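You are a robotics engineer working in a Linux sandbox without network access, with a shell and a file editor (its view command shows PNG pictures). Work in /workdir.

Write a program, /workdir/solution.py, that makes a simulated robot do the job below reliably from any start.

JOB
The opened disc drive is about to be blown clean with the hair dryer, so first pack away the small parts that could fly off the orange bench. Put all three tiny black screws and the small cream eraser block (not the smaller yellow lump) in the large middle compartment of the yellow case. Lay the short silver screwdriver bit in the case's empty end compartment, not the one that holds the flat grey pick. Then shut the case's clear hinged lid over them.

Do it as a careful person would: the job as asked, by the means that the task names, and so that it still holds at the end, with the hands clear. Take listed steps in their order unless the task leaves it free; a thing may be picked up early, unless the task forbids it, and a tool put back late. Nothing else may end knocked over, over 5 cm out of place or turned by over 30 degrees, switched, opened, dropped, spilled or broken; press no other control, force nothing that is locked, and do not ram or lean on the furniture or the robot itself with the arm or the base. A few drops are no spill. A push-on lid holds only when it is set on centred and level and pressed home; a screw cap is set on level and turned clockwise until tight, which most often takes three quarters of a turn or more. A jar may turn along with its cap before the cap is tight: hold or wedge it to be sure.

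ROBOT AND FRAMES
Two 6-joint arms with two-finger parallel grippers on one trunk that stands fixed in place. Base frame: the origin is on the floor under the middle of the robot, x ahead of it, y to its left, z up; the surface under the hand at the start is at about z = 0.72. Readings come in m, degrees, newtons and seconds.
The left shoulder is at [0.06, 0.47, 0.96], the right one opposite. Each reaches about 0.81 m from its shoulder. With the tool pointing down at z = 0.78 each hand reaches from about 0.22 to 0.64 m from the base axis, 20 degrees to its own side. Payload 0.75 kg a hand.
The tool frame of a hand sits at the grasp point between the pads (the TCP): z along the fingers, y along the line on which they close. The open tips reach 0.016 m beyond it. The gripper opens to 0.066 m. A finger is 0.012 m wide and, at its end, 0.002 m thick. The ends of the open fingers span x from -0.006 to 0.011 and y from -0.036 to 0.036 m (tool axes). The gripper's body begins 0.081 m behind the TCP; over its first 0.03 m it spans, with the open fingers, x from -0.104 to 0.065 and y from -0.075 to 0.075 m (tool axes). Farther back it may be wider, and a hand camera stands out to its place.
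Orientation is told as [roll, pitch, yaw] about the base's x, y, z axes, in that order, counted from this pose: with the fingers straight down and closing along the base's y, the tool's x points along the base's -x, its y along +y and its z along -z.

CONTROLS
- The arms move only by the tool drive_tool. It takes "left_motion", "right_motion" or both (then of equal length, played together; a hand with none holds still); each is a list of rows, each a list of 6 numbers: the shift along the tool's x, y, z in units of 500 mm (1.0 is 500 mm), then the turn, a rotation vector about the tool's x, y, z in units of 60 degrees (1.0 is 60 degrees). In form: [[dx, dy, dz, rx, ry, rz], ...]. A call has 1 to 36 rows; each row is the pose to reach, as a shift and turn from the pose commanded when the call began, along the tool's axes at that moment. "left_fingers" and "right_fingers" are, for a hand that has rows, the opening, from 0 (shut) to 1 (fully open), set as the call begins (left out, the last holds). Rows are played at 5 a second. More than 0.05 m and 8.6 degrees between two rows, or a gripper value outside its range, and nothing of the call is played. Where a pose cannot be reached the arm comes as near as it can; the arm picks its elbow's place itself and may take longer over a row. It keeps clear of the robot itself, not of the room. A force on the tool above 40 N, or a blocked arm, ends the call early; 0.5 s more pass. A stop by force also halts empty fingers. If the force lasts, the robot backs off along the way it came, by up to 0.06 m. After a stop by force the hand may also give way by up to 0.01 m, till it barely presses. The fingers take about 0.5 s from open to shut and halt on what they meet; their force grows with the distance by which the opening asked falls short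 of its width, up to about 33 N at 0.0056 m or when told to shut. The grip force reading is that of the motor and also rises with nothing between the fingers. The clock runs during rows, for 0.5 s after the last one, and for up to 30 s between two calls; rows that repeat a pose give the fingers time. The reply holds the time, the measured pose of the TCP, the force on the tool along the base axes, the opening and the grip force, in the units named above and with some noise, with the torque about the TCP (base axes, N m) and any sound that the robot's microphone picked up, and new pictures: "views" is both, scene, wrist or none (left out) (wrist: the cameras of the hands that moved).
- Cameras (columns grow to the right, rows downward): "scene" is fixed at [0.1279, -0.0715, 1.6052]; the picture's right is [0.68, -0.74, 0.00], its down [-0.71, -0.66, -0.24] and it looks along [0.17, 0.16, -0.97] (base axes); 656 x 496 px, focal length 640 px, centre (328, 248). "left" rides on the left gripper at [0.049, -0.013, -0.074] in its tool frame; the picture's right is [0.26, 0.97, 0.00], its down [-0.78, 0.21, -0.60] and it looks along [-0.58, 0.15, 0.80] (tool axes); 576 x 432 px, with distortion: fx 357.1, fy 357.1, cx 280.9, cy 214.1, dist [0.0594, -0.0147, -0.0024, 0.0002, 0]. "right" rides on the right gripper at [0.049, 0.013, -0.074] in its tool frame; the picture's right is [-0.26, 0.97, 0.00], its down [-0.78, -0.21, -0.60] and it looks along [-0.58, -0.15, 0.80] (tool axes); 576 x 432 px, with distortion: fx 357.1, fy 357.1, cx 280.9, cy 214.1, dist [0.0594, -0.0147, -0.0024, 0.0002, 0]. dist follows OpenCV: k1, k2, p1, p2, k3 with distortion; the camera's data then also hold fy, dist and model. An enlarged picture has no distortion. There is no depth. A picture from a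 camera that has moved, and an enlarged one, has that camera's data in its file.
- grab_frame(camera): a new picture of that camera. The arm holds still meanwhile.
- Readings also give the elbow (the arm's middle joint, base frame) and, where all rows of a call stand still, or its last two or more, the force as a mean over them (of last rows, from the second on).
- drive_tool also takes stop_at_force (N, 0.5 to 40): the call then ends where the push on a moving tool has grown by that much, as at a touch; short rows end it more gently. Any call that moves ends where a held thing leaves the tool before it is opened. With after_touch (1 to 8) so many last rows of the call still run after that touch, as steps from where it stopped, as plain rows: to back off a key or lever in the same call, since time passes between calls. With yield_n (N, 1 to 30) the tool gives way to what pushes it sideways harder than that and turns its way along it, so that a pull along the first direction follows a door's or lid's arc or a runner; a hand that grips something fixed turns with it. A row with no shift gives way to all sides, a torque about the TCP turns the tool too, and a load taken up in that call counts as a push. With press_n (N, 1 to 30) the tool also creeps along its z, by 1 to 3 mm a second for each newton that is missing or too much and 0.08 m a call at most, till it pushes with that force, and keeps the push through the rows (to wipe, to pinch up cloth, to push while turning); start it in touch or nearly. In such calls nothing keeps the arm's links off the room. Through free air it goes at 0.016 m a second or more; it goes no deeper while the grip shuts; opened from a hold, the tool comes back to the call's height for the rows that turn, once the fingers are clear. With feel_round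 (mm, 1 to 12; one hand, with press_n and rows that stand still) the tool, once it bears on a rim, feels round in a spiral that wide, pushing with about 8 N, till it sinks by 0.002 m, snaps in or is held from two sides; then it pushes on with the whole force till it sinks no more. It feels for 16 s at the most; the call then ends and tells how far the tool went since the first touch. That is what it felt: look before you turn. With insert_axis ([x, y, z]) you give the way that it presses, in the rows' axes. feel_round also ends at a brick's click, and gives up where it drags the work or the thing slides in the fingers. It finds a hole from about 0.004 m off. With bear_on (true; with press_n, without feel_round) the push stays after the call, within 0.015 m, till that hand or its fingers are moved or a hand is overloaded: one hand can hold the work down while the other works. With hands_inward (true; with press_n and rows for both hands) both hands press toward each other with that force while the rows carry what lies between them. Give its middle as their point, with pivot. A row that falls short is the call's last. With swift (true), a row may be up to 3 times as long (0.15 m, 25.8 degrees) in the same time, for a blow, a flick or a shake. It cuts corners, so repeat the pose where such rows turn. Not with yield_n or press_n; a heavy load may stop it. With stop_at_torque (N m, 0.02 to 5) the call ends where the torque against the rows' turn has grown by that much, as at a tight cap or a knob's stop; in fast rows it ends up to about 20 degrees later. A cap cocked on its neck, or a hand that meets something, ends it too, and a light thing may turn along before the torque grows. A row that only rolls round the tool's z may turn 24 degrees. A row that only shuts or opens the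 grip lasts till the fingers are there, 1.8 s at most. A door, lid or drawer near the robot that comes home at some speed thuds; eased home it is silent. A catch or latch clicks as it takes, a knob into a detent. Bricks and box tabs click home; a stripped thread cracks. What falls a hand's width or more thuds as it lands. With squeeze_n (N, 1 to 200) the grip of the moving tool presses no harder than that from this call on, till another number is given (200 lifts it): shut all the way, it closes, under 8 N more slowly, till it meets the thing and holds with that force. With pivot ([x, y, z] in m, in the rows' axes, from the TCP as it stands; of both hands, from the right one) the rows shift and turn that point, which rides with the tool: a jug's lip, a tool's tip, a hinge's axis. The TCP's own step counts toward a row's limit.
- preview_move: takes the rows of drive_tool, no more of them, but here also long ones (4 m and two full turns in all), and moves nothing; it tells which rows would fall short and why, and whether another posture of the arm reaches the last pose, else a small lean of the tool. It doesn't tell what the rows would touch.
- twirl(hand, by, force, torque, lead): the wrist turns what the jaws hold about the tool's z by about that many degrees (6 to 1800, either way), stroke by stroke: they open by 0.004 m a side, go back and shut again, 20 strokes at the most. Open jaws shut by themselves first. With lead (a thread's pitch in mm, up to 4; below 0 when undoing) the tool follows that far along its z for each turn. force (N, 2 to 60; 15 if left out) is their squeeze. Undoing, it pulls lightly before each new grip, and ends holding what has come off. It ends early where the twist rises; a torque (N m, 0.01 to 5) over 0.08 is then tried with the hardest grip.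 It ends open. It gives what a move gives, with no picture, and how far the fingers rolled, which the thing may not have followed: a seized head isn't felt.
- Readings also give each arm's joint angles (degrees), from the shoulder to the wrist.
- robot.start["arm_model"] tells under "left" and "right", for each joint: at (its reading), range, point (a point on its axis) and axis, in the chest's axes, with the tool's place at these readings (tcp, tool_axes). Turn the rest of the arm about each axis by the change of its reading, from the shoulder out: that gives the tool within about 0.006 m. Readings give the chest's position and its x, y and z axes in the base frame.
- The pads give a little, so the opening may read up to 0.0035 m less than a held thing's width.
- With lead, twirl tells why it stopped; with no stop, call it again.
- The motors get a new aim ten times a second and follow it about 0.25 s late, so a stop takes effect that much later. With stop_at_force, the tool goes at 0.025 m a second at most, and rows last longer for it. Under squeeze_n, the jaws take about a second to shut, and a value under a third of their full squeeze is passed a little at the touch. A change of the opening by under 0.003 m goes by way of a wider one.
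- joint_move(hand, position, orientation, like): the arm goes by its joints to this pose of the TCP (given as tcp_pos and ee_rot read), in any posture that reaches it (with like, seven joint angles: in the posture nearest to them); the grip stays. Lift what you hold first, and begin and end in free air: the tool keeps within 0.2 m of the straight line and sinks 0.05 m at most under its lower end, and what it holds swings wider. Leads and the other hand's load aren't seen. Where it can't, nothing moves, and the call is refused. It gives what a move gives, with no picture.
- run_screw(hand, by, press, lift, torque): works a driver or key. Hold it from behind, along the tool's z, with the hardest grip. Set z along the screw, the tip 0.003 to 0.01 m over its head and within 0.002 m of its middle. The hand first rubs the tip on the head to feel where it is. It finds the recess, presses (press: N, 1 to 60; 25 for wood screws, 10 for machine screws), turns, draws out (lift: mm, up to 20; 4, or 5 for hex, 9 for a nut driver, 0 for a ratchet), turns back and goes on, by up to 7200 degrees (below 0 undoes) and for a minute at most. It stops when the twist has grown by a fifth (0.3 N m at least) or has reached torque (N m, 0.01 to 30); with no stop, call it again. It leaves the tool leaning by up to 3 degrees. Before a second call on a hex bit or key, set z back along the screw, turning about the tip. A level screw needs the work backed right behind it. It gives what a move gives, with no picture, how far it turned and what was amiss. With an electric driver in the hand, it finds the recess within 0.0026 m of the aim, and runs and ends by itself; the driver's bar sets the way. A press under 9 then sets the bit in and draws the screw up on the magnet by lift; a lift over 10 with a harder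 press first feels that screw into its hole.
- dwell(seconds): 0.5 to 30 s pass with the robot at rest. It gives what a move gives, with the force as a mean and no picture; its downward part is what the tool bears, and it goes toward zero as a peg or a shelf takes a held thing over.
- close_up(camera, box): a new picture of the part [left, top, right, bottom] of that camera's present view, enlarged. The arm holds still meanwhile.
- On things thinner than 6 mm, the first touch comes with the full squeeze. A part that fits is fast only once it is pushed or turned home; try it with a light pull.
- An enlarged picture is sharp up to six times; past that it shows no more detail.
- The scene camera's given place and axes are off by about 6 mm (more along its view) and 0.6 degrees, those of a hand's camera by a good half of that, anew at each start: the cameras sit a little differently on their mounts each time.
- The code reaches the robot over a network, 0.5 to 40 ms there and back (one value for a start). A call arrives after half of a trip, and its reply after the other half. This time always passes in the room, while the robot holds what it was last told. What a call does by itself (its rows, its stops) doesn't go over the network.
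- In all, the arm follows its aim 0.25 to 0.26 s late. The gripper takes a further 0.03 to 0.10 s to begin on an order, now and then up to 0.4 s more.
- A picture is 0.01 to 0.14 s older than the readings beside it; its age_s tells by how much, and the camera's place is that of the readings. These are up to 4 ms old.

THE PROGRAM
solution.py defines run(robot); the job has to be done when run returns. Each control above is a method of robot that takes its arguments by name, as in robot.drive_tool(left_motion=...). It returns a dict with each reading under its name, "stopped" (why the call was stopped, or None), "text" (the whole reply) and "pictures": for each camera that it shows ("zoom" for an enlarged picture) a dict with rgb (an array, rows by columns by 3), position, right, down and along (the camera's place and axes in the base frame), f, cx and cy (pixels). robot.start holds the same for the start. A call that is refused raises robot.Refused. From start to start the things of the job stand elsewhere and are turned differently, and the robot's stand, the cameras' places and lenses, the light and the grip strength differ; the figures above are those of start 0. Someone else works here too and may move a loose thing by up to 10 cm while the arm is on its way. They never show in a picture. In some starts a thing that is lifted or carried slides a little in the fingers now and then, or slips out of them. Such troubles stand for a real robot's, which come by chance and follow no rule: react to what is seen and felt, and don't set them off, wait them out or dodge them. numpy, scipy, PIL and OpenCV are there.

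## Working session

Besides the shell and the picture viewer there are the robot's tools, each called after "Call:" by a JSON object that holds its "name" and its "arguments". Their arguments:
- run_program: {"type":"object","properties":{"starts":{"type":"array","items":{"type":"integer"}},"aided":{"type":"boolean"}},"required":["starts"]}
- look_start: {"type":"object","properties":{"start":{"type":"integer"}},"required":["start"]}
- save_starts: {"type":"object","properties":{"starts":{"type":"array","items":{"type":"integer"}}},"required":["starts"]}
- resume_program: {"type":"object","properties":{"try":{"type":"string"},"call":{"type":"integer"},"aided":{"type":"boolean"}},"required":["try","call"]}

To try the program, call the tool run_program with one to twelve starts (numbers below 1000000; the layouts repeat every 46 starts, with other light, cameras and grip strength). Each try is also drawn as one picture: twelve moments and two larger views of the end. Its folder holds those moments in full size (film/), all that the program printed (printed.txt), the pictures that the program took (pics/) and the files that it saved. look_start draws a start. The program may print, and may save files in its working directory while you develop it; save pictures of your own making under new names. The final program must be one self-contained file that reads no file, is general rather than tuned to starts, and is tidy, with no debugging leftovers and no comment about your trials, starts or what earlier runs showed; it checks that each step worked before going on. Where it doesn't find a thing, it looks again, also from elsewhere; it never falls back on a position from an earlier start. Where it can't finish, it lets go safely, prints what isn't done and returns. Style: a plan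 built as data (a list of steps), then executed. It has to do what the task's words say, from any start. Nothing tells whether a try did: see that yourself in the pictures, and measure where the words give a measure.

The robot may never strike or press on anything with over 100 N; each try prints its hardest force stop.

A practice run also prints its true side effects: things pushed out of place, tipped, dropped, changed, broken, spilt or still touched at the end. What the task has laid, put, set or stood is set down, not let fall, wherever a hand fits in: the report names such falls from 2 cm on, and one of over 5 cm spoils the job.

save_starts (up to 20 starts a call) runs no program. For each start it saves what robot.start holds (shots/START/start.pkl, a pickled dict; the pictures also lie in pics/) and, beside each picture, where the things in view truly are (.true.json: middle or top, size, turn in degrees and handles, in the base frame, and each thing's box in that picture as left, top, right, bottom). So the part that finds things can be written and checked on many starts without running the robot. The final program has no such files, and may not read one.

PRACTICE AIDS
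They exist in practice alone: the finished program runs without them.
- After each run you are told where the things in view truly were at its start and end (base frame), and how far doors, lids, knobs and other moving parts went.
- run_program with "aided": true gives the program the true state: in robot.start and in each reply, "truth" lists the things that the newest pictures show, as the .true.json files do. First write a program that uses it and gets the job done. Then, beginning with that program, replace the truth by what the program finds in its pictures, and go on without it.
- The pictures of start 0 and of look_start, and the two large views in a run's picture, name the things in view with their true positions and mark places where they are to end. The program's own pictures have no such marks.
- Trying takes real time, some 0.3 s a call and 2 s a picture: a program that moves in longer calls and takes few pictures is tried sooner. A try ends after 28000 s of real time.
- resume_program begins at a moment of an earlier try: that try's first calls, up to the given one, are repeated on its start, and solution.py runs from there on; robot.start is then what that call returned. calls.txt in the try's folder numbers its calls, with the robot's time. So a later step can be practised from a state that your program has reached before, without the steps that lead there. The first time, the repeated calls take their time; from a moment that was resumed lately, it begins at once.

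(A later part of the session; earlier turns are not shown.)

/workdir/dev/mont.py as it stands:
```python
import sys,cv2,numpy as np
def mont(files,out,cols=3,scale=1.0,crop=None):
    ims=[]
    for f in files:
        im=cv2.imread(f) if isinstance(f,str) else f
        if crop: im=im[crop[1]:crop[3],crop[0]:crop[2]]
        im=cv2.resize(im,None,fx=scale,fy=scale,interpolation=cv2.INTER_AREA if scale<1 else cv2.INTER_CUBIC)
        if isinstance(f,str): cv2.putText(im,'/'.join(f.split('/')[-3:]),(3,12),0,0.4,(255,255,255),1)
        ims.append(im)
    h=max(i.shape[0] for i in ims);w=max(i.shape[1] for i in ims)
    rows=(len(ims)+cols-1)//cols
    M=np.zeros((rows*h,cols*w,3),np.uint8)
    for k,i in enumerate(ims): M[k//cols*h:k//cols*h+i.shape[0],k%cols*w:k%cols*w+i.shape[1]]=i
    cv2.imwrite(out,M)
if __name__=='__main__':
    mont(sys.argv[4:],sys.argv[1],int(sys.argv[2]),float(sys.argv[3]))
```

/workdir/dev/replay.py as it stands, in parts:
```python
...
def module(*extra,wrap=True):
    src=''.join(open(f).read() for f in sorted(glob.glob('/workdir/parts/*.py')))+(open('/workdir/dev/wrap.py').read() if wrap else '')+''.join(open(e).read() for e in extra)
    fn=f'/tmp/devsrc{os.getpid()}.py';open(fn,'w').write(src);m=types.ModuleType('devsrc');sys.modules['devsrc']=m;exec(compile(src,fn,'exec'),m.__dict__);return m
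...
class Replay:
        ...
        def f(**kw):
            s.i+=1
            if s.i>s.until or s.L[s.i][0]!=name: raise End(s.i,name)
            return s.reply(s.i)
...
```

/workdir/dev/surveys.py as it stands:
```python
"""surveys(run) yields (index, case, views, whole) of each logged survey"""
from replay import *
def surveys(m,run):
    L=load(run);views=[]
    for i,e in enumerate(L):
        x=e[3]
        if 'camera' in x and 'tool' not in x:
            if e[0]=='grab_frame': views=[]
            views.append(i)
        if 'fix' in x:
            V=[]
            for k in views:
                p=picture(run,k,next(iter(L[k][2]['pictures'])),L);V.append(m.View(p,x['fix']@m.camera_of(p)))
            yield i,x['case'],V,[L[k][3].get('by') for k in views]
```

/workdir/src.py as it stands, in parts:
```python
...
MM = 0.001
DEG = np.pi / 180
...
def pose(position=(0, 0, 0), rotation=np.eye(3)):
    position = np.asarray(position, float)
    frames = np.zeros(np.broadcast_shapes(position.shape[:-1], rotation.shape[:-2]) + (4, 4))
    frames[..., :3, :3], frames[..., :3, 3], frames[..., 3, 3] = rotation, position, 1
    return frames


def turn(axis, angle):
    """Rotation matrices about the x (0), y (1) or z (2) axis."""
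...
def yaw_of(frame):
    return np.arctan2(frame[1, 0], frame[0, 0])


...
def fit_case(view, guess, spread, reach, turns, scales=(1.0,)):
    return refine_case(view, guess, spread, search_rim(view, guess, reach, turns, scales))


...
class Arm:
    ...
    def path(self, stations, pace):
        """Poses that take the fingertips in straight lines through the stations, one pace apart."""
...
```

```bash
cd /workdir && cat dev/dbg.py dev/replay.py dev/wrap.py | head -150; ls runs/030_start96; head -c 3000 runs/030_start96/dev.txt
```

```text
"""dbg.py run:idx:x:y[:half] (x=c for the case) ... rgb, black mask, pale mask"""
import sys;sys.path.insert(0,'/workdir/dev')
from replay import *
from surveys import surveys
from mont import mont
m=module();ims=[];masks=[]
ob=m.Patch.blobs
def blobs(s,mask): masks.append(mask);return ob(s,mask)
m.Patch.blobs=blobs
for a in sys.argv[1:]:
    run,idx,x,y,*h=a.split(':');h=float(h[0])/1000 if h else .04;L=load(run)
    if 'tool' in L[int(idx)][3]: V=[view(m,run,int(idx),L)];W=V;case=L[int(idx)][3]['case']
    else: case,views=[(c,v) for i,c,v,by in surveys(m,run) if i==int(idx)][0];V=views[3:];W=views[1:2]
    p=m.Patch(W,case,.057,.034,.00025,True) if x=='c' else m.Patch(V,m.on_bench((float(x)/1000,float(y)/1000)),h,h,.0005 if len(V)>1 else .0002)
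    rgb=np.zeros(p.grid.shape,np.float32)
    for v in (W if x=='c' else V): r,c=v.sample(p.grid);rgb[c]=r[c]
    masks.clear();print(a,[(q.kind.name,(q.centre*1000).round()[:2],round(float(q.doubt),2)) for q in p.parts()])
    mk=np.stack([masks[0]*255,masks[1]*160,~p.clear*255],-1)
    for im in (rgb[...,::-1],mk): ims.append(cv2.resize(im[::-1].astype(np.uint8),None,fx=390/im.shape[1],fy=390/im.shape[1],interpolation=cv2.INTER_NEAREST))
mont(ims,'/workdir/view/a.png',4,1)
"""load(run) -> log with pictures; module(extra) -> program namespace with dev hooks; Replay(run) -> robot feeding logged replies"""
import pickle,glob,cv2,numpy as np,types,sys,os
def rundir(run): return sorted(glob.glob(f'/workdir/runs/{run}'))[0] if not run.startswith('/') else run
def picture(run,i,c,L):
    p=dict(L[i][2]['pictures'][c]);p['rgb']=cv2.imread(picfile(run,i,c,L))[...,::-1].copy();return p
def picfile(run,i,c,L): return sorted(glob.glob(f'{rundir(run)}/pics/*_{c}.png'),key=lambda f:int(os.path.basename(f).split('_')[0]))[sum(c in e[2]['pictures'] for e in L[:i])]
def load(run): return pickle.load(open(rundir(run)+'/log.pkl','rb'))
def module(*extra,wrap=True):
    src=''.join(open(f).read() for f in sorted(glob.glob('/workdir/parts/*.py')))+(open('/workdir/dev/wrap.py').read() if wrap else '')+''.join(open(e).read() for e in extra)
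    fn=f'/tmp/devsrc{os.getpid()}.py';open(fn,'w').write(src);m=types.ModuleType('devsrc');sys.modules['devsrc']=m;exec(compile(src,fn,'exec'),m.__dict__);return m
class End(BaseException): pass
class Replay:
    class Refused(Exception): pass
    def __init__(s,run,until=None):
        s.run=run;s.L=load(run);s.i=0;s.until=until or len(s.L)-1;s.start=s.reply(0)
    def reply(s,i):
        r=dict(s.L[i][2]);r['pictures']={c:picture(s.run,i,c,s.L) for c in r['pictures']};return r
    def __getattr__(s,name):
        def f(**kw):
            s.i+=1
            if s.i>s.until or s.L[s.i][0]!=name: raise End(s.i,name)
            return s.reply(s.i)
        return f
def view(m,run,i,L):
    c=next(iter(L[i][2]['pictures']));x=L[i][3];v=m.View(picture(run,i,c,L),x['camera'])
    if 'tool' in x: v.hide_fingers(x['tool'],x['gap'])
    return v


# ================= dev wrapper
import pickle, sys, time, traceback, functools
np.set_printoptions(precision=2, suppress=True, linewidth=200)
LOG = []
TXT = open('dev.txt', 'w') if __name__ != 'devsrc' else sys.stdout
def say(*a):
    print(len(LOG) - 1, *a, file=TXT); TXT.flush()
def strip(r):
    r = dict(r); r['pictures'] = {c: {k: v for k, v in p.items() if k != 'rgb'} for c, p in r.get('pictures', {}).items()}; return r
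class Recorder:
    def __init__(s, robot):
        s._r = robot; s.start = robot.start; s.Refused = robot.Refused; LOG.append(['start', {}, strip(robot.start), {}])
    def __getattr__(s, name):
        def f(**kw):
            r = getattr(s._r, name)(**kw); LOG.append([name, kw, strip(r), {}])
            ex = [l for l in r['text'].split('\n') if not l.startswith(('left_', 'right_', 'chest', 'clock', 'left joints', 'right joints', 'truth', 'taken')) and 'times; it has' not in l]
            if ex or r['stopped']: say('   !!', r['stopped'], ex)
            return r
        return f
def hook(owner, name, after):
    f = owner[name] if isinstance(owner, dict) else getattr(owner, name)
    @functools.wraps(f)
    def g(*a, **k):
        t = time.process_time(); r = f(*a, **k); g.dt = time.process_time() - t
        try: after(r, *a, **k)
        except Exception: say('hook', name, traceback.format_exc())
        return r
    if isinstance(owner, dict): owner[name] = g
    else: setattr(owner, name, g)
G = globals()
def _look(r, arm, pts, *a, **k): LOG[-1][3].update(camera=r[0].camera, tool=arm.tool_at(r[1]), gap=arm.read('finger_gap'), joints=r[1], by=sys._getframe(2).f_code.co_name, side=arm.side, points=pts, case=JOB[0].room.case if JOB and JOB[0].room else None)
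hook(Arm, 'look', _look)
hook(Job, 'scene_view', lambda r, j, *a, **k: LOG[-1][3].update(camera=r.camera, by=sys._getframe(2).f_code.co_name))
JOB = []; FS = []
hook(G, 'fit_screw', lambda r, *a: FS.append(r[1]))
hook(Job, '__init__', lambda r, j, *a: JOB.append(j))
hook(Arm, 'follow', lambda r, arm, path, gap=None, learning=.4: LOG[-1][3].update(side=arm.side, path=np.array(path), aim=arm.aim, q=arm.joints(), ways=arm.ways, tip=arm.tip(), lead=arm.lead.copy(), press=not learning, err=(arm.tip() - tip_of(arm.tool_at(path[-1]))) / MM, by=sys._getframe(2).f_code.co_name + '/' + sys._getframe(3).f_code.co_name))
def _cal(n, arm, case, shots):
    e = arm.errors; say('cal', arm.side, e[:6] / DEG, e[6:9] / MM, e[9:12] / DEG, e[12:] / MM, n, [(len(s.seen[0]), round(float(np.sqrt(np.mean(s.misses(arm, case, e) ** 2))), 2)) for s in shots]); LOG[-1][3].update(errors=e)
hook(G, 'refine_errors', _cal)
def _pp(j, p): return p.kind.name[0] + ('+' if p.packed else '?' if p.in_case else '') + '(%d,%d|%.2f)' % (*((carry(invert(j.room.case), p.centre) if p.in_case else p.centre)[:2] / MM), p.doubt)
def _sur(r, j):
    say('survey', j.room.case[:2, 3] / MM, round(yaw_of(j.room.case) / DEG, 1), 'lid', round(j.room.lid_angle / DEG), *[_pp(j, p) for p in j.parts]); LOG[-1][3].update(case=j.room.case, fix=j.scene_fix)
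hook(Job, 'survey', _sur)
hook(Job, 'look_from_hand', lambda r, j, arm, f, t: say('  handlook', arm.side, t[:2] / MM, *[_pp(j, p) for p in j.parts]))
hook(Job, 'find_again', lambda r, j, arm, p: (say('  seen', p.kind.name, (r.centre - p.centre)[:2] / MM, round(wrap(r.yaw - p.yaw, np.pi) / DEG, 1), 'up' if r.upright else '', round(FS[-1], 2) if p.kind is SCREW else ''), LOG[-1][3].update(kind=p.kind.name, centre=r.centre, yaw=r.yaw)))
hook(Job, 'sight_case', lambda r, j, arm: say('  case off', (invert(j.room.case) @ r)[:3, 3] / MM, round(yaw_of(invert(j.room.case) @ r) / DEG, 1)))
hook(Job, 'check_hold', lambda r, j, g: say('  holds', g.arm.read('finger_gap'), 'z', round((g.arm.tip()[2] - BENCH_Z) / MM)))
hook(Arm, 'feel_down', lambda r, arm, f, *a, **k: say('  touch', (arm.tip() - tip_of(f)) / MM))
def _glide(r, arm, st, pace):
    if pace < 10 * MM: c = invert(JOB[0].room.case); say('  glide', carry(c, tip_of(st[-1])) / MM, 'err', c[:3, :3] @ (arm.tip() - tip_of(st[-1])) / MM)
hook(Arm, 'glide', _glide)
hook(G, 'plan_grip', lambda g, arms, room, p, *a: say('grip', p.kind.name, p.centre[:2] / MM, g.arm.side, np.array([g.across, g.pitch, g.roll]) / DEG, 't', round(plan_grip.dt, 1)))
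hook(G, 'plan_lid_push', lambda r, arms, room: say('lid', r[0].side, (invert(room.case) @ r[1][0])[:3, [0, 2]].T.ravel(), 't', round(plan_lid_push.dt, 1)))
hook(Trouble, '__init__', lambda r, t, msg: say('TROUBLE', msg))
PLAN = [Step(s.what, getattr(Job, s.action.__name__), s.arguments, s.tries) for s in PLAN]
_run = G.get('run')
def run(robot):
    try:
        (G.get('trial') or _run)(Recorder(robot))
    except Exception:
        say(traceback.format_exc()); print(traceback.format_exc()[-400:])
    finally:
        if __name__ != 'devsrc': pickle.dump(LOG, open('log.pkl', 'wb'))
calls.txt
dev.txt
film
film.png
log.pkl
pics
printed.txt
solution.py
9 survey [492.98 -77.77] 179.8 lid 0 s(390,-173|0.10) s(454,-7|0.13) s(427,189|0.14) b(394,93|0.05) e(498,124|0.07)
21 cal left [-0.9  -0.23  0.16  0.5   1.24 -3.08] [-0.41 -2.18  4.17] [-0.24 -0.4  -0.33] [24.11 -0.29 -0.01] 6 [(35, 0.35), (51, 0.33), (50, 0.34), (48, 0.44), (51, 0.69), (58, 0.86)]
36 cal right [-0.65 -0.12  0.04  0.81  0.32  3.49] [1.15 4.83 4.33] [-0.29  0.13  0.13] [11.78 -1.43  0.01] 6 [(53, 0.59), (58, 0.36), (57, 0.63), (58, 0.49), (55, 0.6), (59, 0.52)]
39 TROUBLE no arm can take the screw where it lies
46 survey [492.96 -77.81] 179.9 lid 0 s(390,-173|0.10) s(454,-8|0.14) s(427,189|0.13) b(394,93|0.05) e(498,124|0.07)
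46 TROUBLE no arm can take the screw where it lies
53 survey [492.92 -77.76] 179.8 lid 0 s(390,-173|0.11) s(454,-8|0.14) s(427,189|0.13) b(394,93|0.05) e(498,124|0.07)
53 TROUBLE no arm can take the screw where it lies
60 survey [492.96 -77.78] 179.7 lid 0 s(390,-173|0.10) s(454,-8|0.14) s(427,189|0.14) b(394,93|0.06) e(498,124|0.07)
60 TROUBLE no arm can take the screw where it lies
67 survey [492.96 -77.79] 179.8 lid 0 s(390,-172|0.11) s(454,-8|0.14) s(427,189|0.14) b(394,93|0.06) e(498,124|0.07)
67 TROUBLE no arm can take the screw where it lies
74 survey [492.95 -77.8 ] 179.8 lid 0 s(390,-173|0.10) s(454,-8|0.13) s(427,189|0.14) b(394,93|0.06) e(498,124|0.07)
74 TROUBLE no arm can take the screw where it lies
81 survey [492.95 -77.77] 179.8 lid 0 s(390,-173|0.09) s(454,-8|0.14) s(427,189|0.14) b(394,93|0.06) e(498,124|0.07)
```

```bash
cd /workdir && cat parts/40_room.py; sed -n 60,200p parts/30_parts.py
```

```text
# ---------------------------------------------------------------- what the hand must keep clear of

# Walls, dividers and ribs of the case.
CASE_BLOCKS = np.array([[[-66.7, -38.5, 0], [-57.1, 39, 18]], [[57.1, -38.5, 0], [66.7, 39, 18]],
                        [[-66.7, 32.9, 0], [66.7, 39, 18]], [[-66.7, -44, 0], [66.7, -34.9, 18]],
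                        [[-36.5, -35, 0], [-34.5, 33, 15]], [[22.5, -35, 0], [24.5, 33, 15]],
                        [[-17, -7, 0], [-8, 28, 6]], [[0, -6, 0], [15.5, 8, 6]]]) * MM
# The plate that carries the robot's arms.
TRUNK_BLOCK = np.array([[-0.3, -0.7, 0.0], [0.18, 0.7, 0.835]])


class Room:
    """The case, its lid and a map of all else on the bench: narrow things count as low, broad ones as tall."""

    def __init__(self, case, lid_angle, patch, view):
        self.case, self.lid_angle = case, lid_angle
        self.origin, self.step = patch.grid[0, 0, :2], patch.step
        self.low = patch.morph((patch.tint < 0.12) & patch.clear, cv2.MORPH_OPEN, 1.5 * MM).astype(np.uint8)
        for outline in (carry(case, CASE_CORNERS), carry(lid_frame(case, lid_angle), block_points(LID_BLOCK, 1))):
            self.erase(view.ground(view.project(outline), BENCH_Z))
        self.tall = patch.morph(self.low, cv2.MORPH_OPEN, 22 * MM).astype(np.uint8)
        self.measure()

    def cells(self, points):
        return np.rint((points[..., :2] - self.origin) / self.step).astype(np.int32)

    def erase(self, points):
        hull = cv2.convexHull(self.cells(points))
        cv2.fillConvexPoly(self.low, hull, 0)
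        cv2.polylines(self.low, [hull], True, 0, round(7 * MM / self.step))

    def measure(self):
        self.layers = [(height, (cv2.distanceTransform(1 - mask, cv2.DIST_L2, 3)
                                 - cv2.distanceTransform(mask, cv2.DIST_L2, 3)) * self.step)
                       for height, mask in ((9 * MM, self.low), (55 * MM, self.tall))]

    def is_built_up(self, point):
        column, row = self.cells(point)
        return self.tall[row, column] > 0

    def take_out(self, part):
        corners = np.array(list(itertools.product((-0.5, 0.5), (-0.5, 0.5), (0,))))
        self.erase(carry(on_bench(part.centre, part.yaw), corners * [part.kind.length, part.kind.width, 0]))
        self.measure()

    def clearance(self, frames, gap):
        """The free space round the hand in each of its poses; that round its body counts for less."""
        shape = hand_points(gap)
        points = shape @ np.swapaxes(frames[..., :3, :3], -1, -2) + frames[..., None, :3, 3]
        free = np.where(shape[:, 2] < -10 * MM, points[..., 2] - BENCH_Z - 3 * MM, 1.0)
        near = points[..., 2] < TRUNK_BLOCK[1, 2] + 30 * MM
        points = points[near]
        spaces = [free[near], block_distance(points, TRUNK_BLOCK) - 12 * MM]
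        in_case = carry(invert(self.case), points)
        spaces += [block_distance(in_case, block) for block in CASE_BLOCKS]
        in_lid = carry(invert(lid_frame(self.case, self.lid_angle)), points)
        spaces.append(block_distance(in_lid, LID_BLOCK) - 2 * MM)
        column, row = np.clip(self.cells(points), 0, np.array(self.low.shape[::-1]) - 1).T
        spaces += [np.maximum(distance[row, column], points[:, 2] - BENCH_Z - height) + MM
                   for height, distance in self.layers]
        free[near] = np.min(spaces, axis=0)
        return (free * np.where(shape[:, 2] < -70 * MM, 0.6, 1)).min(axis=-1)


    def morph(self, image, operation, size):
        cells = round(size / self.step) | 1
        return cv2.morphologyEx(image.astype(np.float32), operation, np.ones((cells, cells), np.uint8))

    def surface_tint(self, size):
        return 0.6 if self.in_case else self.morph(self.tint, cv2.MORPH_CLOSE, size)

    def bare_share(self, cells, distance):
        """How much of a ring round a blob is bare bench."""
        reach = round(distance / self.step)
        window = tuple(slice(max(index.min() - reach, 0), index.max() + reach + 1) for index in cells)
        hull = cv2.convexHull(np.c_[cells[1] - window[1].start, cells[0] - window[0].start].astype(np.int32))
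        away = ndimage.distance_transform_edt(cv2.fillConvexPoly(np.ones_like(self.red[window], np.uint8), hull, 0))
        ring = (np.rint(away) == reach) & self.clear[window]
        return self.bare[window][ring].sum() / max(ring.sum(), 1)

    def blobs(self, mask):
        """Cells and bounding rectangles of the small blobs of a mask that are wholly in view and lie apart."""
        labels, _ = ndimage.label(mask | ~self.clear, np.ones((3, 3)))
        for cells in ndimage.value_indices(labels, ignore_value=0).values():
            if (5 * MM ** 2 < len(cells[0]) * self.step ** 2 < 700 * MM ** 2 and self.clear[cells].all()
                    and (self.in_case or self.bare_share(cells, 3 * MM) > 0.75)):
                xy, length, width, yaw = bounding_rectangle(self.grid[cells])
                yield cells, xy, length + self.step, width + self.step, yaw

    def part(self, kind, cells, xy, yaw, doubt):
        clutter = 1 if self.in_case else 1 - self.bare_share(cells, 12 * MM)
        return Part(kind, np.r_[xy, self.grid[0, 0, 2]], yaw, self.in_case, doubt + clutter, kind is SCREW)

    def screws(self):
        shade = self.red / np.maximum(self.morph(self.red, cv2.MORPH_CLOSE, 10 * MM), 1)
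        dark, darkest = (0.52, 0.3) if self.in_case else (0.72, 0.38)
        tinted = 0.63 if self.in_case else np.maximum(1.25 - shade, 0.63)
        black = (shade < dark) & (self.tint < tinted * self.surface_tint(10 * MM))
        for cells, xy, length, width, yaw in self.blobs(black):
            if length < 14 * MM + self.smear and 1.8 * MM < width < 8 * MM and shade[cells].min() < darkest:
                yield self.part(SCREW, cells, xy, yaw, shade[cells].min())

    def pale_parts(self):
        surface = self.surface_tint(25 * MM)
        broad = self.morph(~self.bare, cv2.MORPH_OPEN, 24 * MM) > 0
        for share in (0.5, 0.3, 0.15) if self.in_case else (0.5,):
            for cells, xy, length, width, yaw in self.blobs((self.tint < np.maximum(share * surface, 0.08)) & ~broad):
                fill = np.sum(~self.yellow[cells] | self.in_case) * self.step ** 2 / (length * width)
                if 22 * MM < length < 35 * MM + self.smear and 10 * MM < width < 22 * MM + self.smear and fill > 0.7:
                    yield self.part(ERASER, cells, xy, yaw, abs(length / ERASER.length - 1))
                if 25 * MM < length < 47 * MM + self.smear and 2.5 * MM < width < 10 * MM + self.smear and fill > 0.35:
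                    yield self.part(BIT, cells, xy, yaw, abs(length / BIT.length - 1))

    def parts(self):
        found = [*self.screws(), *self.pale_parts()]
        return [part for k, part in enumerate(found) if not any(part.matches(other, 2 * MM) for other in found[:k])]


def parts_beside(patch, view, case, lid_angle):
    """The parts on the bench; an edge of the clear lid looks like the bit and is left out."""
    edges = view.ground(view.project(carry(lid_frame(case, lid_angle), LID_EDGES)), patch.grid[0, 0, 2])
    return [part for part in patch.parts()
            if part.doubt < 0.75 and block_distance(carry(invert(case), part.centre), CASE_CORNERS[[0, -1]]) > 0
            and not (part.kind is BIT and np.sum(norm(edges - part.centre) < 6 * MM))]


def parts_inside(view, case):
    """The parts that lie in their compartments, and screws that lie in another one."""
    parts = Patch([view], case, 57 * MM, 34 * MM, 0.25 * MM, in_case=True).parts()
    for part in parts:
        part.packed = np.searchsorted(DIVIDERS, carry(invert(case), part.centre)[0]) == part.kind.compartment
    return [part for part in parts if part.packed or part.kind is SCREW]


def screw_shape(upright, yaw):
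    """Points round the head and round the shank of a screw that stands on its head or lies on its side."""
    ring = turn(2, np.arange(0, 360, 30) * DEG)[:, 0]
    shape = np.array([np.vstack([ring * radius + UP * z for z in ends]) for radius, *ends in SCREW_SECTIONS])
    if not upright:
        shape = (shape - UP * 1.5 * MM) @ (turn(2, yaw) @ turn(1, 100 * DEG)).T
    return shape - UP * (shape[..., 2].min() + PART_HEIGHT / 2)


def fit_screw(view, screw):
    """The screw in the posture and at the place in which its outline suits a close view best, and how well.

    One that lies with its shank toward the camera looks as if it stood, so its known posture is favoured.
    """
    patch = Patch([view], on_bench(screw.centre), 14 * MM, 14 * MM, 0.125 * MM, screw.in_case)
    grey, dark = (values / np.percentile(values, 70) for values in (patch.tint, patch.red))
    black = np.clip(np.maximum(1.6 - 2 * grey, 2.4 - 6 * dark), 0, 1) * patch.clear
    half, fits = round(10 * MM / patch.step), []
    for upright, yaw in [(True, screw.yaw)] + [(False, yaw) for yaw in np.arange(0, 360, 10) * DEG]:
        outline = np.zeros((2 * half + 1, 2 * half + 1), np.float32)
        for points in view.ground(view.project(screw.centre + screw_shape(upright, yaw)), screw.centre[2]):
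            cells = np.rint((points - screw.centre)[:, :2] / patch.step + half).astype(np.int32)
            cv2.fillConvexPoly(outline, cv2.convexHull(cells), 1)
        scores = cv2.matchTemplate(black.astype(np.float32), outline, cv2.TM_CCOEFF_NORMED)
        _, score, _, (column, row) = cv2.minMaxLoc(scores)
        fits.append((replace(screw, centre=patch.grid[row + half, column + half], yaw=yaw, upright=upright), score))
    return max(fits, key=lambda fit: fit[1] + (0.02 if screw.upright else -0.1) * fit[0].upright)
```

```bash
cd /workdir && cat parts/20_case.py; cat dev/surveys.py; ls dev; python dev/show.py 030_start96 3 0.75 1 2 3
```

```text
# ---------------------------------------------------------------- the case
# Its frame lies on the bench under its middle: x runs from the empty end to the
# end with the pick, and y from the hinge to the front.

RIM = 18 * MM
FLOOR = 3 * MM
DIVIDERS = np.array([-35.5, 23.5]) * MM
HINGE = np.array([0, -41, 17]) * MM
LID_BLOCK = np.array([[-57, 0, -2], [57, 80, 3]]) * MM
LID_EDGES = np.array([[x, y, 1] for x in (-56, 56) for y in range(10, 76, 2)]
                     + [[x, 77, 1] for x in range(-56, 57, 2)]) * MM
CASE_CORNERS = np.array(list(itertools.product((-67, 67), (-43, 39), (0, 18)))) * MM
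# Edges of the rim in mm: the axis across the edge, its place on that axis, the
# side on which the bright rim lies, and its extent.
RIM_EDGES = [(0, -66.7, 1, -34, 35), (0, -57.1, -1, -32, 30), (0, 57.1, 1, -32, 30), (0, 66.7, -1, -34, 35),
             (1, 39.0, -1, -62, 62), (1, 32.9, 1, -54, 54), (1, -34.9, -1, -54, 54),
             (1, -38.5, 1, -63, -52), (1, -38.5, 1, 50, 62)]


def rim_pieces():
    """Short pieces of the rim's edges: middles, directions toward the bright side, half extents."""
    pieces = []
    for axis, place, side, start, end in RIM_EDGES:
        across, along = np.eye(3)[axis], np.eye(3)[1 - axis]
        cuts = np.linspace(start, end, round((end - start) / 10) + 1)
        pieces += [((across * place + along * (a + b) / 2) * MM + UP * RIM, across * side, along * (b - a) / 2 * MM)
                   for a, b in zip(cuts, cuts[1:])]
    return [np.array(column) for column in zip(*pieces)]


RIM_MIDDLES, RIM_NORMALS, RIM_SPANS = rim_pieces()


def brightness(rgb):
    return np.log(rgb[..., 1] + 12)


def search_rim(view, case, reach, turns, scales):
    """Coarse search round a guess: rays of the rim's pieces where its pattern matches best."""
    half = reach + 90 * MM
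    rgb, clear = view.sample(carry(case, plane_grid(half, half, MM, RIM)))
    level = cv2.GaussianBlur(brightness(rgb), (0, 0), 1.2)
    usable = ndimage.binary_erosion(clear, iterations=3)
    slope_y, slope_x = (slope * usable for slope in np.gradient(level))
    middle, span = round(half / MM), round(reach / MM)
    best_score, best = -np.inf, None
    for angle in turns:
        rotation = turn(2, angle)
        slopes = [np.tanh(8 * (slope_x * rotation[0, k] + slope_y * rotation[1, k])) for k in (0, 1)]
        for scale in scales:
            middles = (RIM_MIDDLES * [scale, scale, 1]) @ rotation.T
            score = np.zeros((2 * span + 1, 2 * span + 1))
            for (column, row), normal in zip(np.rint(middles[:, :2] / MM).astype(int) + middle, RIM_NORMALS):
                axis = int(normal[1] != 0)
                score += normal[axis] * slopes[axis][row - span:row + span + 1, column - span:column + span + 1]
            if score.max() > best_score:
                row, column = np.unravel_index(score.argmax(), score.shape)
                best_score, best = score.max(), middles + np.array([column - span, row - span, 0]) * MM
    return np.arange(len(best)), view.rays(view.project(carry(case, best)))


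def trace_rim(view, case, gate):
    """Fine search: the rim's pieces that show within the gate of their expected places, and their rays."""
    offsets = np.arange(-gate - 1.5 * MM, gate + 1.5 * MM, 0.1 * MM)
    points = (RIM_MIDDLES[:, None, None] + RIM_SPANS[:, None, None] * np.linspace(-1, 1, 9)[:, None, None]
              + RIM_NORMALS[:, None, None] * offsets[:, None])
    rgb, clear = view.sample(carry(case, points.reshape(-1, len(offsets), 3)))
    slopes = ndimage.gaussian_filter1d(brightness(rgb), 3, axis=1, order=1).reshape(points.shape[:3]) * 10
    slopes = np.median(slopes, axis=1)
    peaks = (slopes == ndimage.maximum_filter1d(slopes, 7, axis=1)) & (np.abs(offsets) <= gate)
    scores = np.minimum(slopes, 0.3) * peaks * np.exp(-0.7 * (offsets / gate) ** 2)
    pieces = np.flatnonzero((scores.max(axis=1) > 0.06) & clear.reshape(len(points), -1).all(axis=1))
    found = RIM_MIDDLES + RIM_NORMALS * offsets[scores.argmax(axis=1), None]
    return pieces, view.rays(view.project(carry(case, found[pieces])))


def rim_misses(camera, case, pieces, rays):
    """By how many mm the rays pass their pieces of the rim."""
    hits = hit_level(invert(case) @ camera, rays, RIM)
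    return ((hits - RIM_MIDDLES[pieces]) * RIM_NORMALS[pieces]).sum(axis=1) / MM


def robust_fit(misses, start, spread, scale):
    """Parameters that make the misses small and stay within about their spread of zero."""
    def residuals(x):
        raw = misses(x * spread) / scale
        return np.r_[raw / (1 + raw ** 2 / 2) ** 0.4, x]
    return least_squares(residuals, start / spread, method="lm", max_nfev=30 * len(start)).x * spread


def fit_case(view, guess, spread, reach, turns, scales=(1.0,)):
    return refine_case(view, guess, spread, search_rim(view, guess, reach, turns, scales))


def refine_case(view, guess, spread, seen):
    """The case's pose near a guess, and the pieces of the rim that bear it out."""
    change = np.zeros(6)
    for scale, gate in ((1.0, 2.5 * MM), (0.6, 1.5 * MM), (0.35, MM), (0.3, MM)):
        change = robust_fit(lambda x: rim_misses(view.camera, guess @ nudge(x), *seen), change, spread, scale)
        seen = trace_rim(view, guess @ nudge(change), gate)
    case = guess @ nudge(change)
    return case, seen[0][np.abs(rim_misses(view.camera, case, *seen)) < 0.6]


def spot_case(view):
    """Rough pose of the case from its colour and size; it may be half a turn off."""
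    grid = plane_grid(0.3, 0.45, 2 * MM, BENCH_Z + RIM) + [0.45, 0, 0]
    rgb, clear = view.sample(grid)
    mask = (is_yellow(*channels(rgb, 0.6)) & clear).astype(np.uint8)
    mask = cv2.morphologyEx(mask, cv2.MORPH_CLOSE, np.ones((5, 5), np.uint8))
    found = []
    for outline in cv2.findContours(mask, cv2.RETR_EXTERNAL, cv2.CHAIN_APPROX_NONE)[0]:
        centre, length, width, yaw = bounding_rectangle(grid[outline[:, 0, 1], outline[:, 0, 0]])
        misfit = abs(length - 134 * MM) + abs(width - 82 * MM)
        if misfit < 35 * MM:
            found.append((misfit, on_bench(centre, yaw)))
    return min(found, key=lambda entry: entry[0])[1] if found else None


def divider_contrast(view, case):
    """How plainly the dividers show where they belong; they stand unevenly, which tells the ends apart."""
    strips = [carry(case, plane_grid(3 * MM, 28 * MM, 0.25 * MM, 15 * MM) + [x, 0, 0]) for x in DIVIDERS]
    return sum(np.ptp(np.median(brightness(view.sample(strip)[0]), axis=0)) for strip in strips)


def bounding_rectangle(points):
    """Middle, length, width and direction of the smallest rectangle round points seen from above."""
    centre, sides, angle = cv2.minAreaRect((points[:, :2] / MM).astype(np.float32))
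    return np.array(centre) * MM, max(sides) * MM, min(sides) * MM, (angle + 90 * (sides[0] < sides[1])) * DEG


def lid_frame(case, angle):
    return case @ pose(HINGE, turn(0, angle))


def lid_corners(case, *angles):
    return np.vstack([carry(lid_frame(case, angle), block_points(LID_BLOCK, 1)) for angle in angles])


def measure_lid(view, case):
    """The angle at which the pale edges of the clear lid show best."""
    cells = MM / view.pixel_size(case[:3, 3])
    _, green, blue = channels(view.rgb, 0.4 * cells)
    pale = np.maximum(blue - green / 2, 0)
    lines = ndimage.maximum_filter(ndimage.white_tophat(pale, round(5 * cells)), round(2 * cells))
    angles = np.arange(181) * DEG
    pixels = np.array([view.project(carry(lid_frame(case, angle), LID_EDGES)) for angle in angles])
    strength = ndimage.map_coordinates(lines, [pixels[..., 1], pixels[..., 0]], order=1)
    return angles[np.tanh(strength / 15).mean(axis=1).argmax()]


"""surveys(run) yields (index, case, views, whole) of each logged survey"""
from replay import *
def surveys(m,run):
    L=load(run);views=[]
    for i,e in enumerate(L):
        x=e[3]
        if 'camera' in x and 'tool' not in x:
            if e[0]=='grab_frame': views=[]
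            views.append(i)
        if 'fix' in x:
            V=[]
            for k in views:
                p=picture(run,k,next(iter(L[k][2]['pictures'])),L);V.append(m.View(p,x['fix']@m.camera_of(p)))
            yield i,x['case'],V,[L[k][3].get('by') for k in views]
base0.py
build.sh
calls.py
dbg.py
e1.py
e2.py
e3.py
end.py
fails.py
fake.py
fit1.py
fit2.py
fit3.py
fit4.py
fit5.py
g1.py
g2.py
g3.py
g4.py
g5.py
g6.py
g7.py
g8.py
k1.py
kin0.py
lagfit.py
last_build.py
lids.py
ls.py
ls2.py
mont.py
moves.py
pics.py
plot.py
ps.py
raw.py
rect.py
replay.py
show.py
spot.py
sub.py
surveys.py
t_area.py
t_cal.py
t_cand.py
t_dir.py
t_div.py
t_fa.py
t_first.py
t_fs.py
t_g6.py
t_g8.py
t_in.py
t_lid.py
t_lid2.py
t_open.py
t_ps.py
t_scr.py
t_shift.py
t_sv.py
t_touch.py
t_try.py
wrap.py
x1.py
x2.py
x3.pyTraceback (most recent call last):
  File "/workdir/dev/show.py", line 21, in <module>
    ims+=[draw(run,i,L,not os.environ.get('RAW')) for i in ([int(a)] if a.isdigit() else [i for i,e in enumerate(L) if e[3].get('by')==a and 'camera' in e[3]])]
          ~~~~^^^^^^^^^^^^^^^^^^^^^^^^^^^^^^^^^^^
  File "/workdir/dev/show.py", line 7, in draw
    v=view(m,run,i,L);x=L[i][3];im=np.ascontiguousarray(v.rgb[...,::-1].astype(np.uint8))
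  File "/workdir/dev/replay.py", line 25, in view
    c=next(iter(L[i][2]['pictures']));x=L[i][3];v=m.View(picture(run,i,c,L),x['camera'])
StopIteration
```

View /workdir/view/a.png

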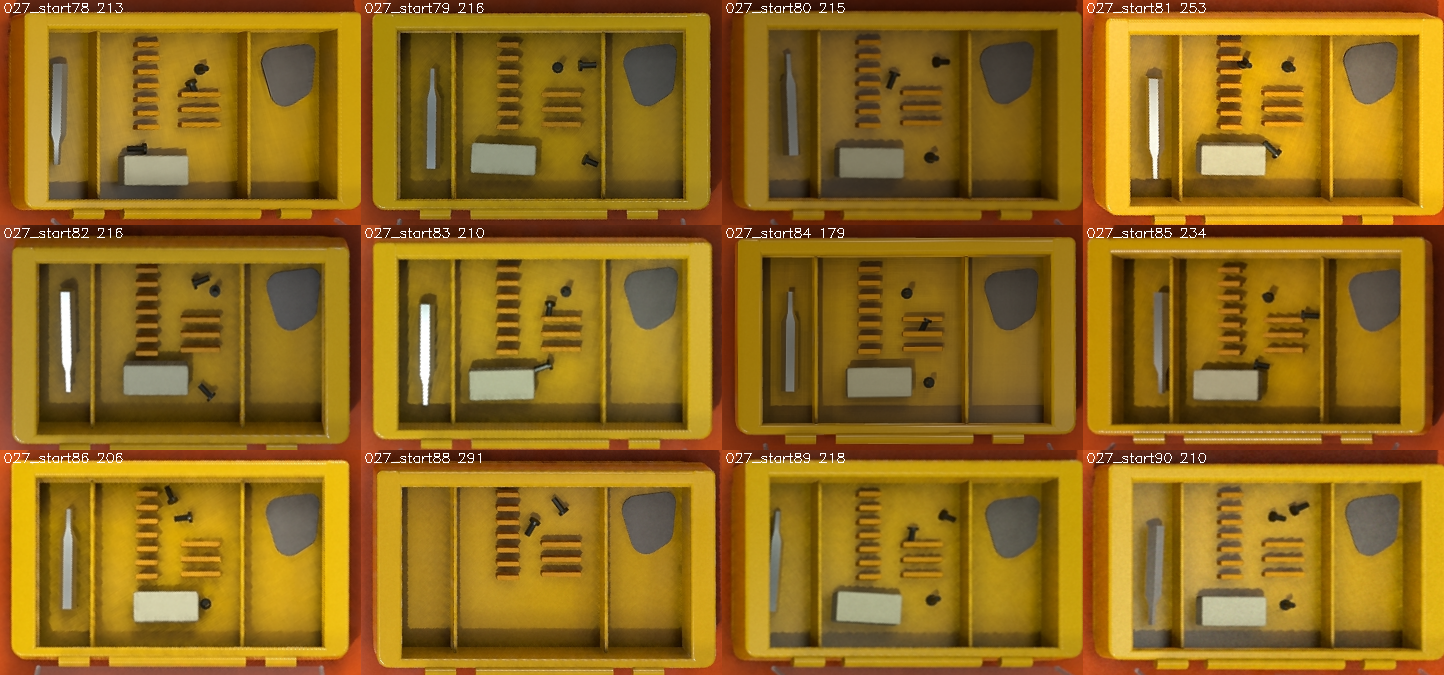

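```bash
cd /workdir && cat dev/t_div.py; python dev/show.py 030_start96 3 0.75 3 4 5
```

```text
import sys;sys.path.insert(0,'/workdir/dev')
from replay import *
m=module(wrap=False);D=[d for d in pickle.load(open('/tmp/lids.pkl','rb')) if d['run']>'013'];MM=m.MM
def div(view,case):
    strips=[view.sample(m.carry(case,m.plane_grid(3*MM,28*MM,0.25*MM,15*MM)+[x,0,0]))[0] for x in m.DIVIDERS]
    return sum(np.ptp(np.median(m.brightness(s),axis=0)) for s in strips)
def pick(v,c):
    p=m.Patch([v],c@m.pose([40*MM,0,0]),16*MM,32*MM,MM,in_case=True)
    return p.morph(p.morph(p.tint,cv2.MORPH_BLACKHAT,31*MM),cv2.MORPH_ERODE,11*MM).max()
for f in div,pick:
  P=[]
  for d in D:
    v=m.View(d['pic'],d['cam']);flip=d['run']=='025_start72'
    P.append([f(v,d['case']@m.pose(rotation=m.turn(2,a+flip*np.pi))) for a in (0,np.pi)])
  P=np.array(P);o=np.argsort(P[:,0]-P[:,1])[:5];print(f.__name__,np.sort(P[:,0])[:5].round(2),np.sort(P[:,1])[-5:].round(2),[(D[k]['run'],D[k]['shut'],P[k].round(2)) for k in o])
3
```

View /workdir/view/a.png

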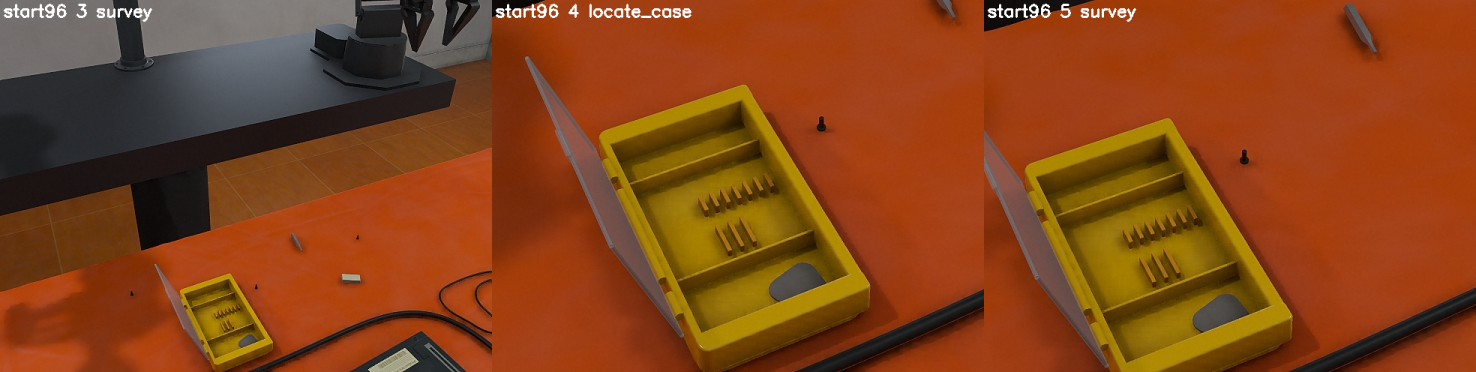

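```bash
cd /workdir && cat dev/fake.py | head -40; nproc; cat > dev/t_flip0.py <<'EOF'
"""both fits of the case for logged surveys and saved starts -> /tmp/flip.pkl"""
import sys;sys.path.insert(0,'/workdir/dev')
from replay import *
from surveys import surveys
from multiprocessing import Pool
m=module(wrap=False);MM=m.MM;DEG=m.DEG
def both(close,guess):
    spread=np.r_[20*MM,20*MM,20*MM,.6*DEG,.6*DEG,5*DEG]
    F=[m.fit_case(close,guess@m.pose(rotation=m.turn(2,a)),spread,10*MM,np.arange(-4,5,2)*DEG) for a in (0,np.pi)]
    return sorted(F,key=lambda f:-np.cos(m.yaw_of(f[0])-20*DEG))
def pk(v): return dict(rgb=v.rgb.astype(np.uint8),f=v.focal,cx=v.centre[0],cy=v.centre[1]),v.camera
def one(run):
    out=[]
    try: S=list(surveys(m,run))
    except Exception as e: return []
    for k in sorted({0,max(len(S)-2,0),len(S)-1}) if S else ():
        i,case,V,by=S[k]
        out.append(dict(name=f'{os.path.basename(run)}:{i}',first=k==0,close=pk(V[1]),lid=pk(V[2]),fits=both(V[1],case)))
    return out
if __name__=='__main__':
    cv2.setNumThreads(1)
    D=sum(Pool(os.cpu_count()).map(one,[r for r in sorted(glob.glob('/workdir/runs/0*')) if os.path.basename(r)>'013' and os.path.exists(r+'/log.pkl')]),[])
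    pickle.dump(D,open('/tmp/flip.pkl','wb'));print(len(D),sorted({round(m.yaw_of(d['fits'][0][0])/DEG/5)*5 for d in D}))
EOF
time OMP_NUM_THREADS=1 python dev/t_flip0.py
```

```text
"""kinematic stand-in: fake.py starts..."""
import sys,json,time;sys.path.insert(0,'/workdir/dev')
from replay import *
np.set_printoptions(precision=0,suppress=True,linewidth=200)
m=module(wrap=False);MM,DEG=m.MM,m.DEG
class Fake:
    class Refused(Exception): pass
    def __init__(s,n):
        s.start=pickle.load(open(f'/workdir/shots/{n}/start.pkl','rb'));s.r=dict(s.start);s.width=0;s.worst=1;s.n=0;s.rng=np.random.default_rng(n)
    def drive_tool(s,**kw):
        side='left' if 'left_motion' in kw else 'right';arm=s.job.arms[side];q=arm.joints();C=m.forward(arm.aim);s.n+=1;r=dict(s.r);r['text']='';r['stopped']=None
        if side+'_fingers' in kw: r[side+'_finger_gap']=kw[side+'_fingers']*.066 or s.width
        Q=[]
        for row in np.array(kw[side+'_motion']):
            a=m.inverse(C@m.nudge(np.r_[row[:3]*.5,row[3:]*60*DEG]))
            if not a[1]<70*DEG or abs(a[5])>175*DEG: r['text']='out of reach'
            q=np.clip(q,a-m.lag(a,np.ones(6)),a-m.lag(a,-np.ones(6)));Q.append(q)
        if s.job.room and s.job.room.lid_angle:
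            f=s.job.room.clearance(arm.tool_at(np.array(Q)),r[side+'_finger_gap']).min();s.worst=min(s.worst,f)
            if f<-.0003: print('   low',round(f/MM,1),[sys._getframe(k).f_code.co_name for k in (4,5,6)],m.carry(m.invert(s.job.room.case),m.tip_of(arm.tool_at(np.array(Q)))[s.job.room.clearance(arm.tool_at(np.array(Q)),r[side+'_finger_gap']).argmin()])/MM)
        T=arm.tool_at(q);r[side+'_tcp_pos']=T[:3,3];r[side+'_ee_rot']=m.Rotation.from_matrix(T[:3,:3]@m.DOWN).as_euler('xyz',degrees=True);s.r=r;return r
def things(n):
    t={}
    for c in ['scene','left','right']:
        for x in json.load(open(f'/workdir/shots/{n}/pics/000_{c}.true.json'))['things']: t[(x['name'],tuple(x.get('centre',x.get('top'))))]=x
    return lambda name:[x for x in t.values() if x['name']==name]
def room_for(case,parts,view):
    P=m.Patch([view],m.on_bench(m.WORK_MIDDLE),*m.WORK_HALF,MM);g=m.carry(m.invert(case),P.grid);P.clear[:]=True
    o=(abs(g[...,0]-.08)<.004)&(g[...,1]<.2)|(g[...,0]>.14)
    for p in parts:
        h=m.carry(m.invert(m.on_bench(p.centre,p.yaw)),P.grid);o|=(abs(h[...,0])<p.kind.length/2)&(abs(h[...,1])<p.kind.width/2)
    P.tint=np.where(o,0,.4);return m.Room(case,110*DEG,P,view)
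for n in map(int,sys.argv[1:]):
    g=things(n);l=g('clear case lid')[0];yaw=np.arctan2(l['axis'][1],l['axis'][0]);case=m.on_bench(np.array(l['pivot'])+m.turn(2,yaw)@[0,.041,0],yaw)
    parts=[m.Part(k,np.r_[x['centre'][:2],.7235],x.get('yaw',0)*DEG,False,0,k is m.SCREW) for name,k in(('laptop screw',m.SCREW),('eraser',m.ERASER),('driver bit',m.BIT)) for x in g(name)]
    R=Fake(n);job=R.job=m.Job(R);p=R.start['pictures']['scene'];view=m.View(p,m.camera_of(p));job.park();out=[]
    job.find_again=lambda arm,part:part;job.sight_case=lambda arm:case;job.survey=job.park
    job.room=room_for(case,parts,view);out.append([len(m.viewpoints(a,case[:3,3])[0]) for a in job.arms.values()]);t=time.process_time()
    pg=m.plan_grip
    def spy(*a):
2
245 [-10, 0, 45]
real	1m33.504s
user	2m34.770s
sys	0m10.931s
```

Call:
{"name": "save_starts", "arguments": {"starts": [2000,2001,2002,2003,2004,2005,2006,2007,2008,2009,2010,2011,2012,2013,2014,2015,2016,2017,2018,2019]}}

```text
shots/2000: start.pkl, pics/000_scene.true.json, pics/000_right.true.json, pics/000_left.true.json
shots/2001: start.pkl, pics/000_scene.true.json, pics/000_right.true.json, pics/000_left.true.json
shots/2002: start.pkl, pics/000_scene.true.json, pics/000_right.true.json, pics/000_left.true.json
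shots/2003: start.pkl, pics/000_scene.true.json, pics/000_right.true.json, pics/000_left.true.json
shots/2004: start.pkl, pics/000_scene.true.json, pics/000_right.true.json, pics/000_left.true.json
shots/2005: start.pkl, pics/000_scene.true.json, pics/000_right.true.json, pics/000_left.true.json
shots/2006: start.pkl, pics/000_scene.true.json, pics/000_right.true.json, pics/000_left.true.json
shots/2007: start.pkl, pics/000_scene.true.json, pics/000_right.true.json, pics/000_left.true.json
shots/2008: start.pkl, pics/000_scene.true.json, pics/000_right.true.json, pics/000_left.true.json
shots/2009: start.pkl, pics/000_scene.true.json, pics/000_right.true.json, pics/000_left.true.json
shots/2010: start.pkl, pics/000_scene.true.json, pics/000_right.true.json, pics/000_left.true.json
shots/2011: start.pkl, pics/000_scene.true.json, pics/000_right.true.json, pics/000_left.true.json
shots/2012: start.pkl, pics/000_scene.true.json, pics/000_right.true.json, pics/000_left.true.json
shots/2013: start.pkl, pics/000_scene.true.json, pics/000_right.true.json, pics/000_left.true.json
shots/2014: start.pkl, pics/000_scene.true.json, pics/000_right.true.json, pics/000_left.true.json
shots/2015: start.pkl, pics/000_scene.true.json, pics/000_right.true.json, pics/000_left.true.json
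shots/2016: start.pkl, pics/000_scene.true.json, pics/000_right.true.json, pics/000_left.true.json
shots/2017: start.pkl, pics/000_scene.true.json, pics/000_right.true.json, pics/000_left.true.json
shots/2018: start.pkl, pics/000_scene.true.json, pics/000_right.true.json, pics/000_left.true.json
shots/2019: start.pkl, pics/000_scene.true.json, pics/000_right.true.json, pics/000_left.true.json
```

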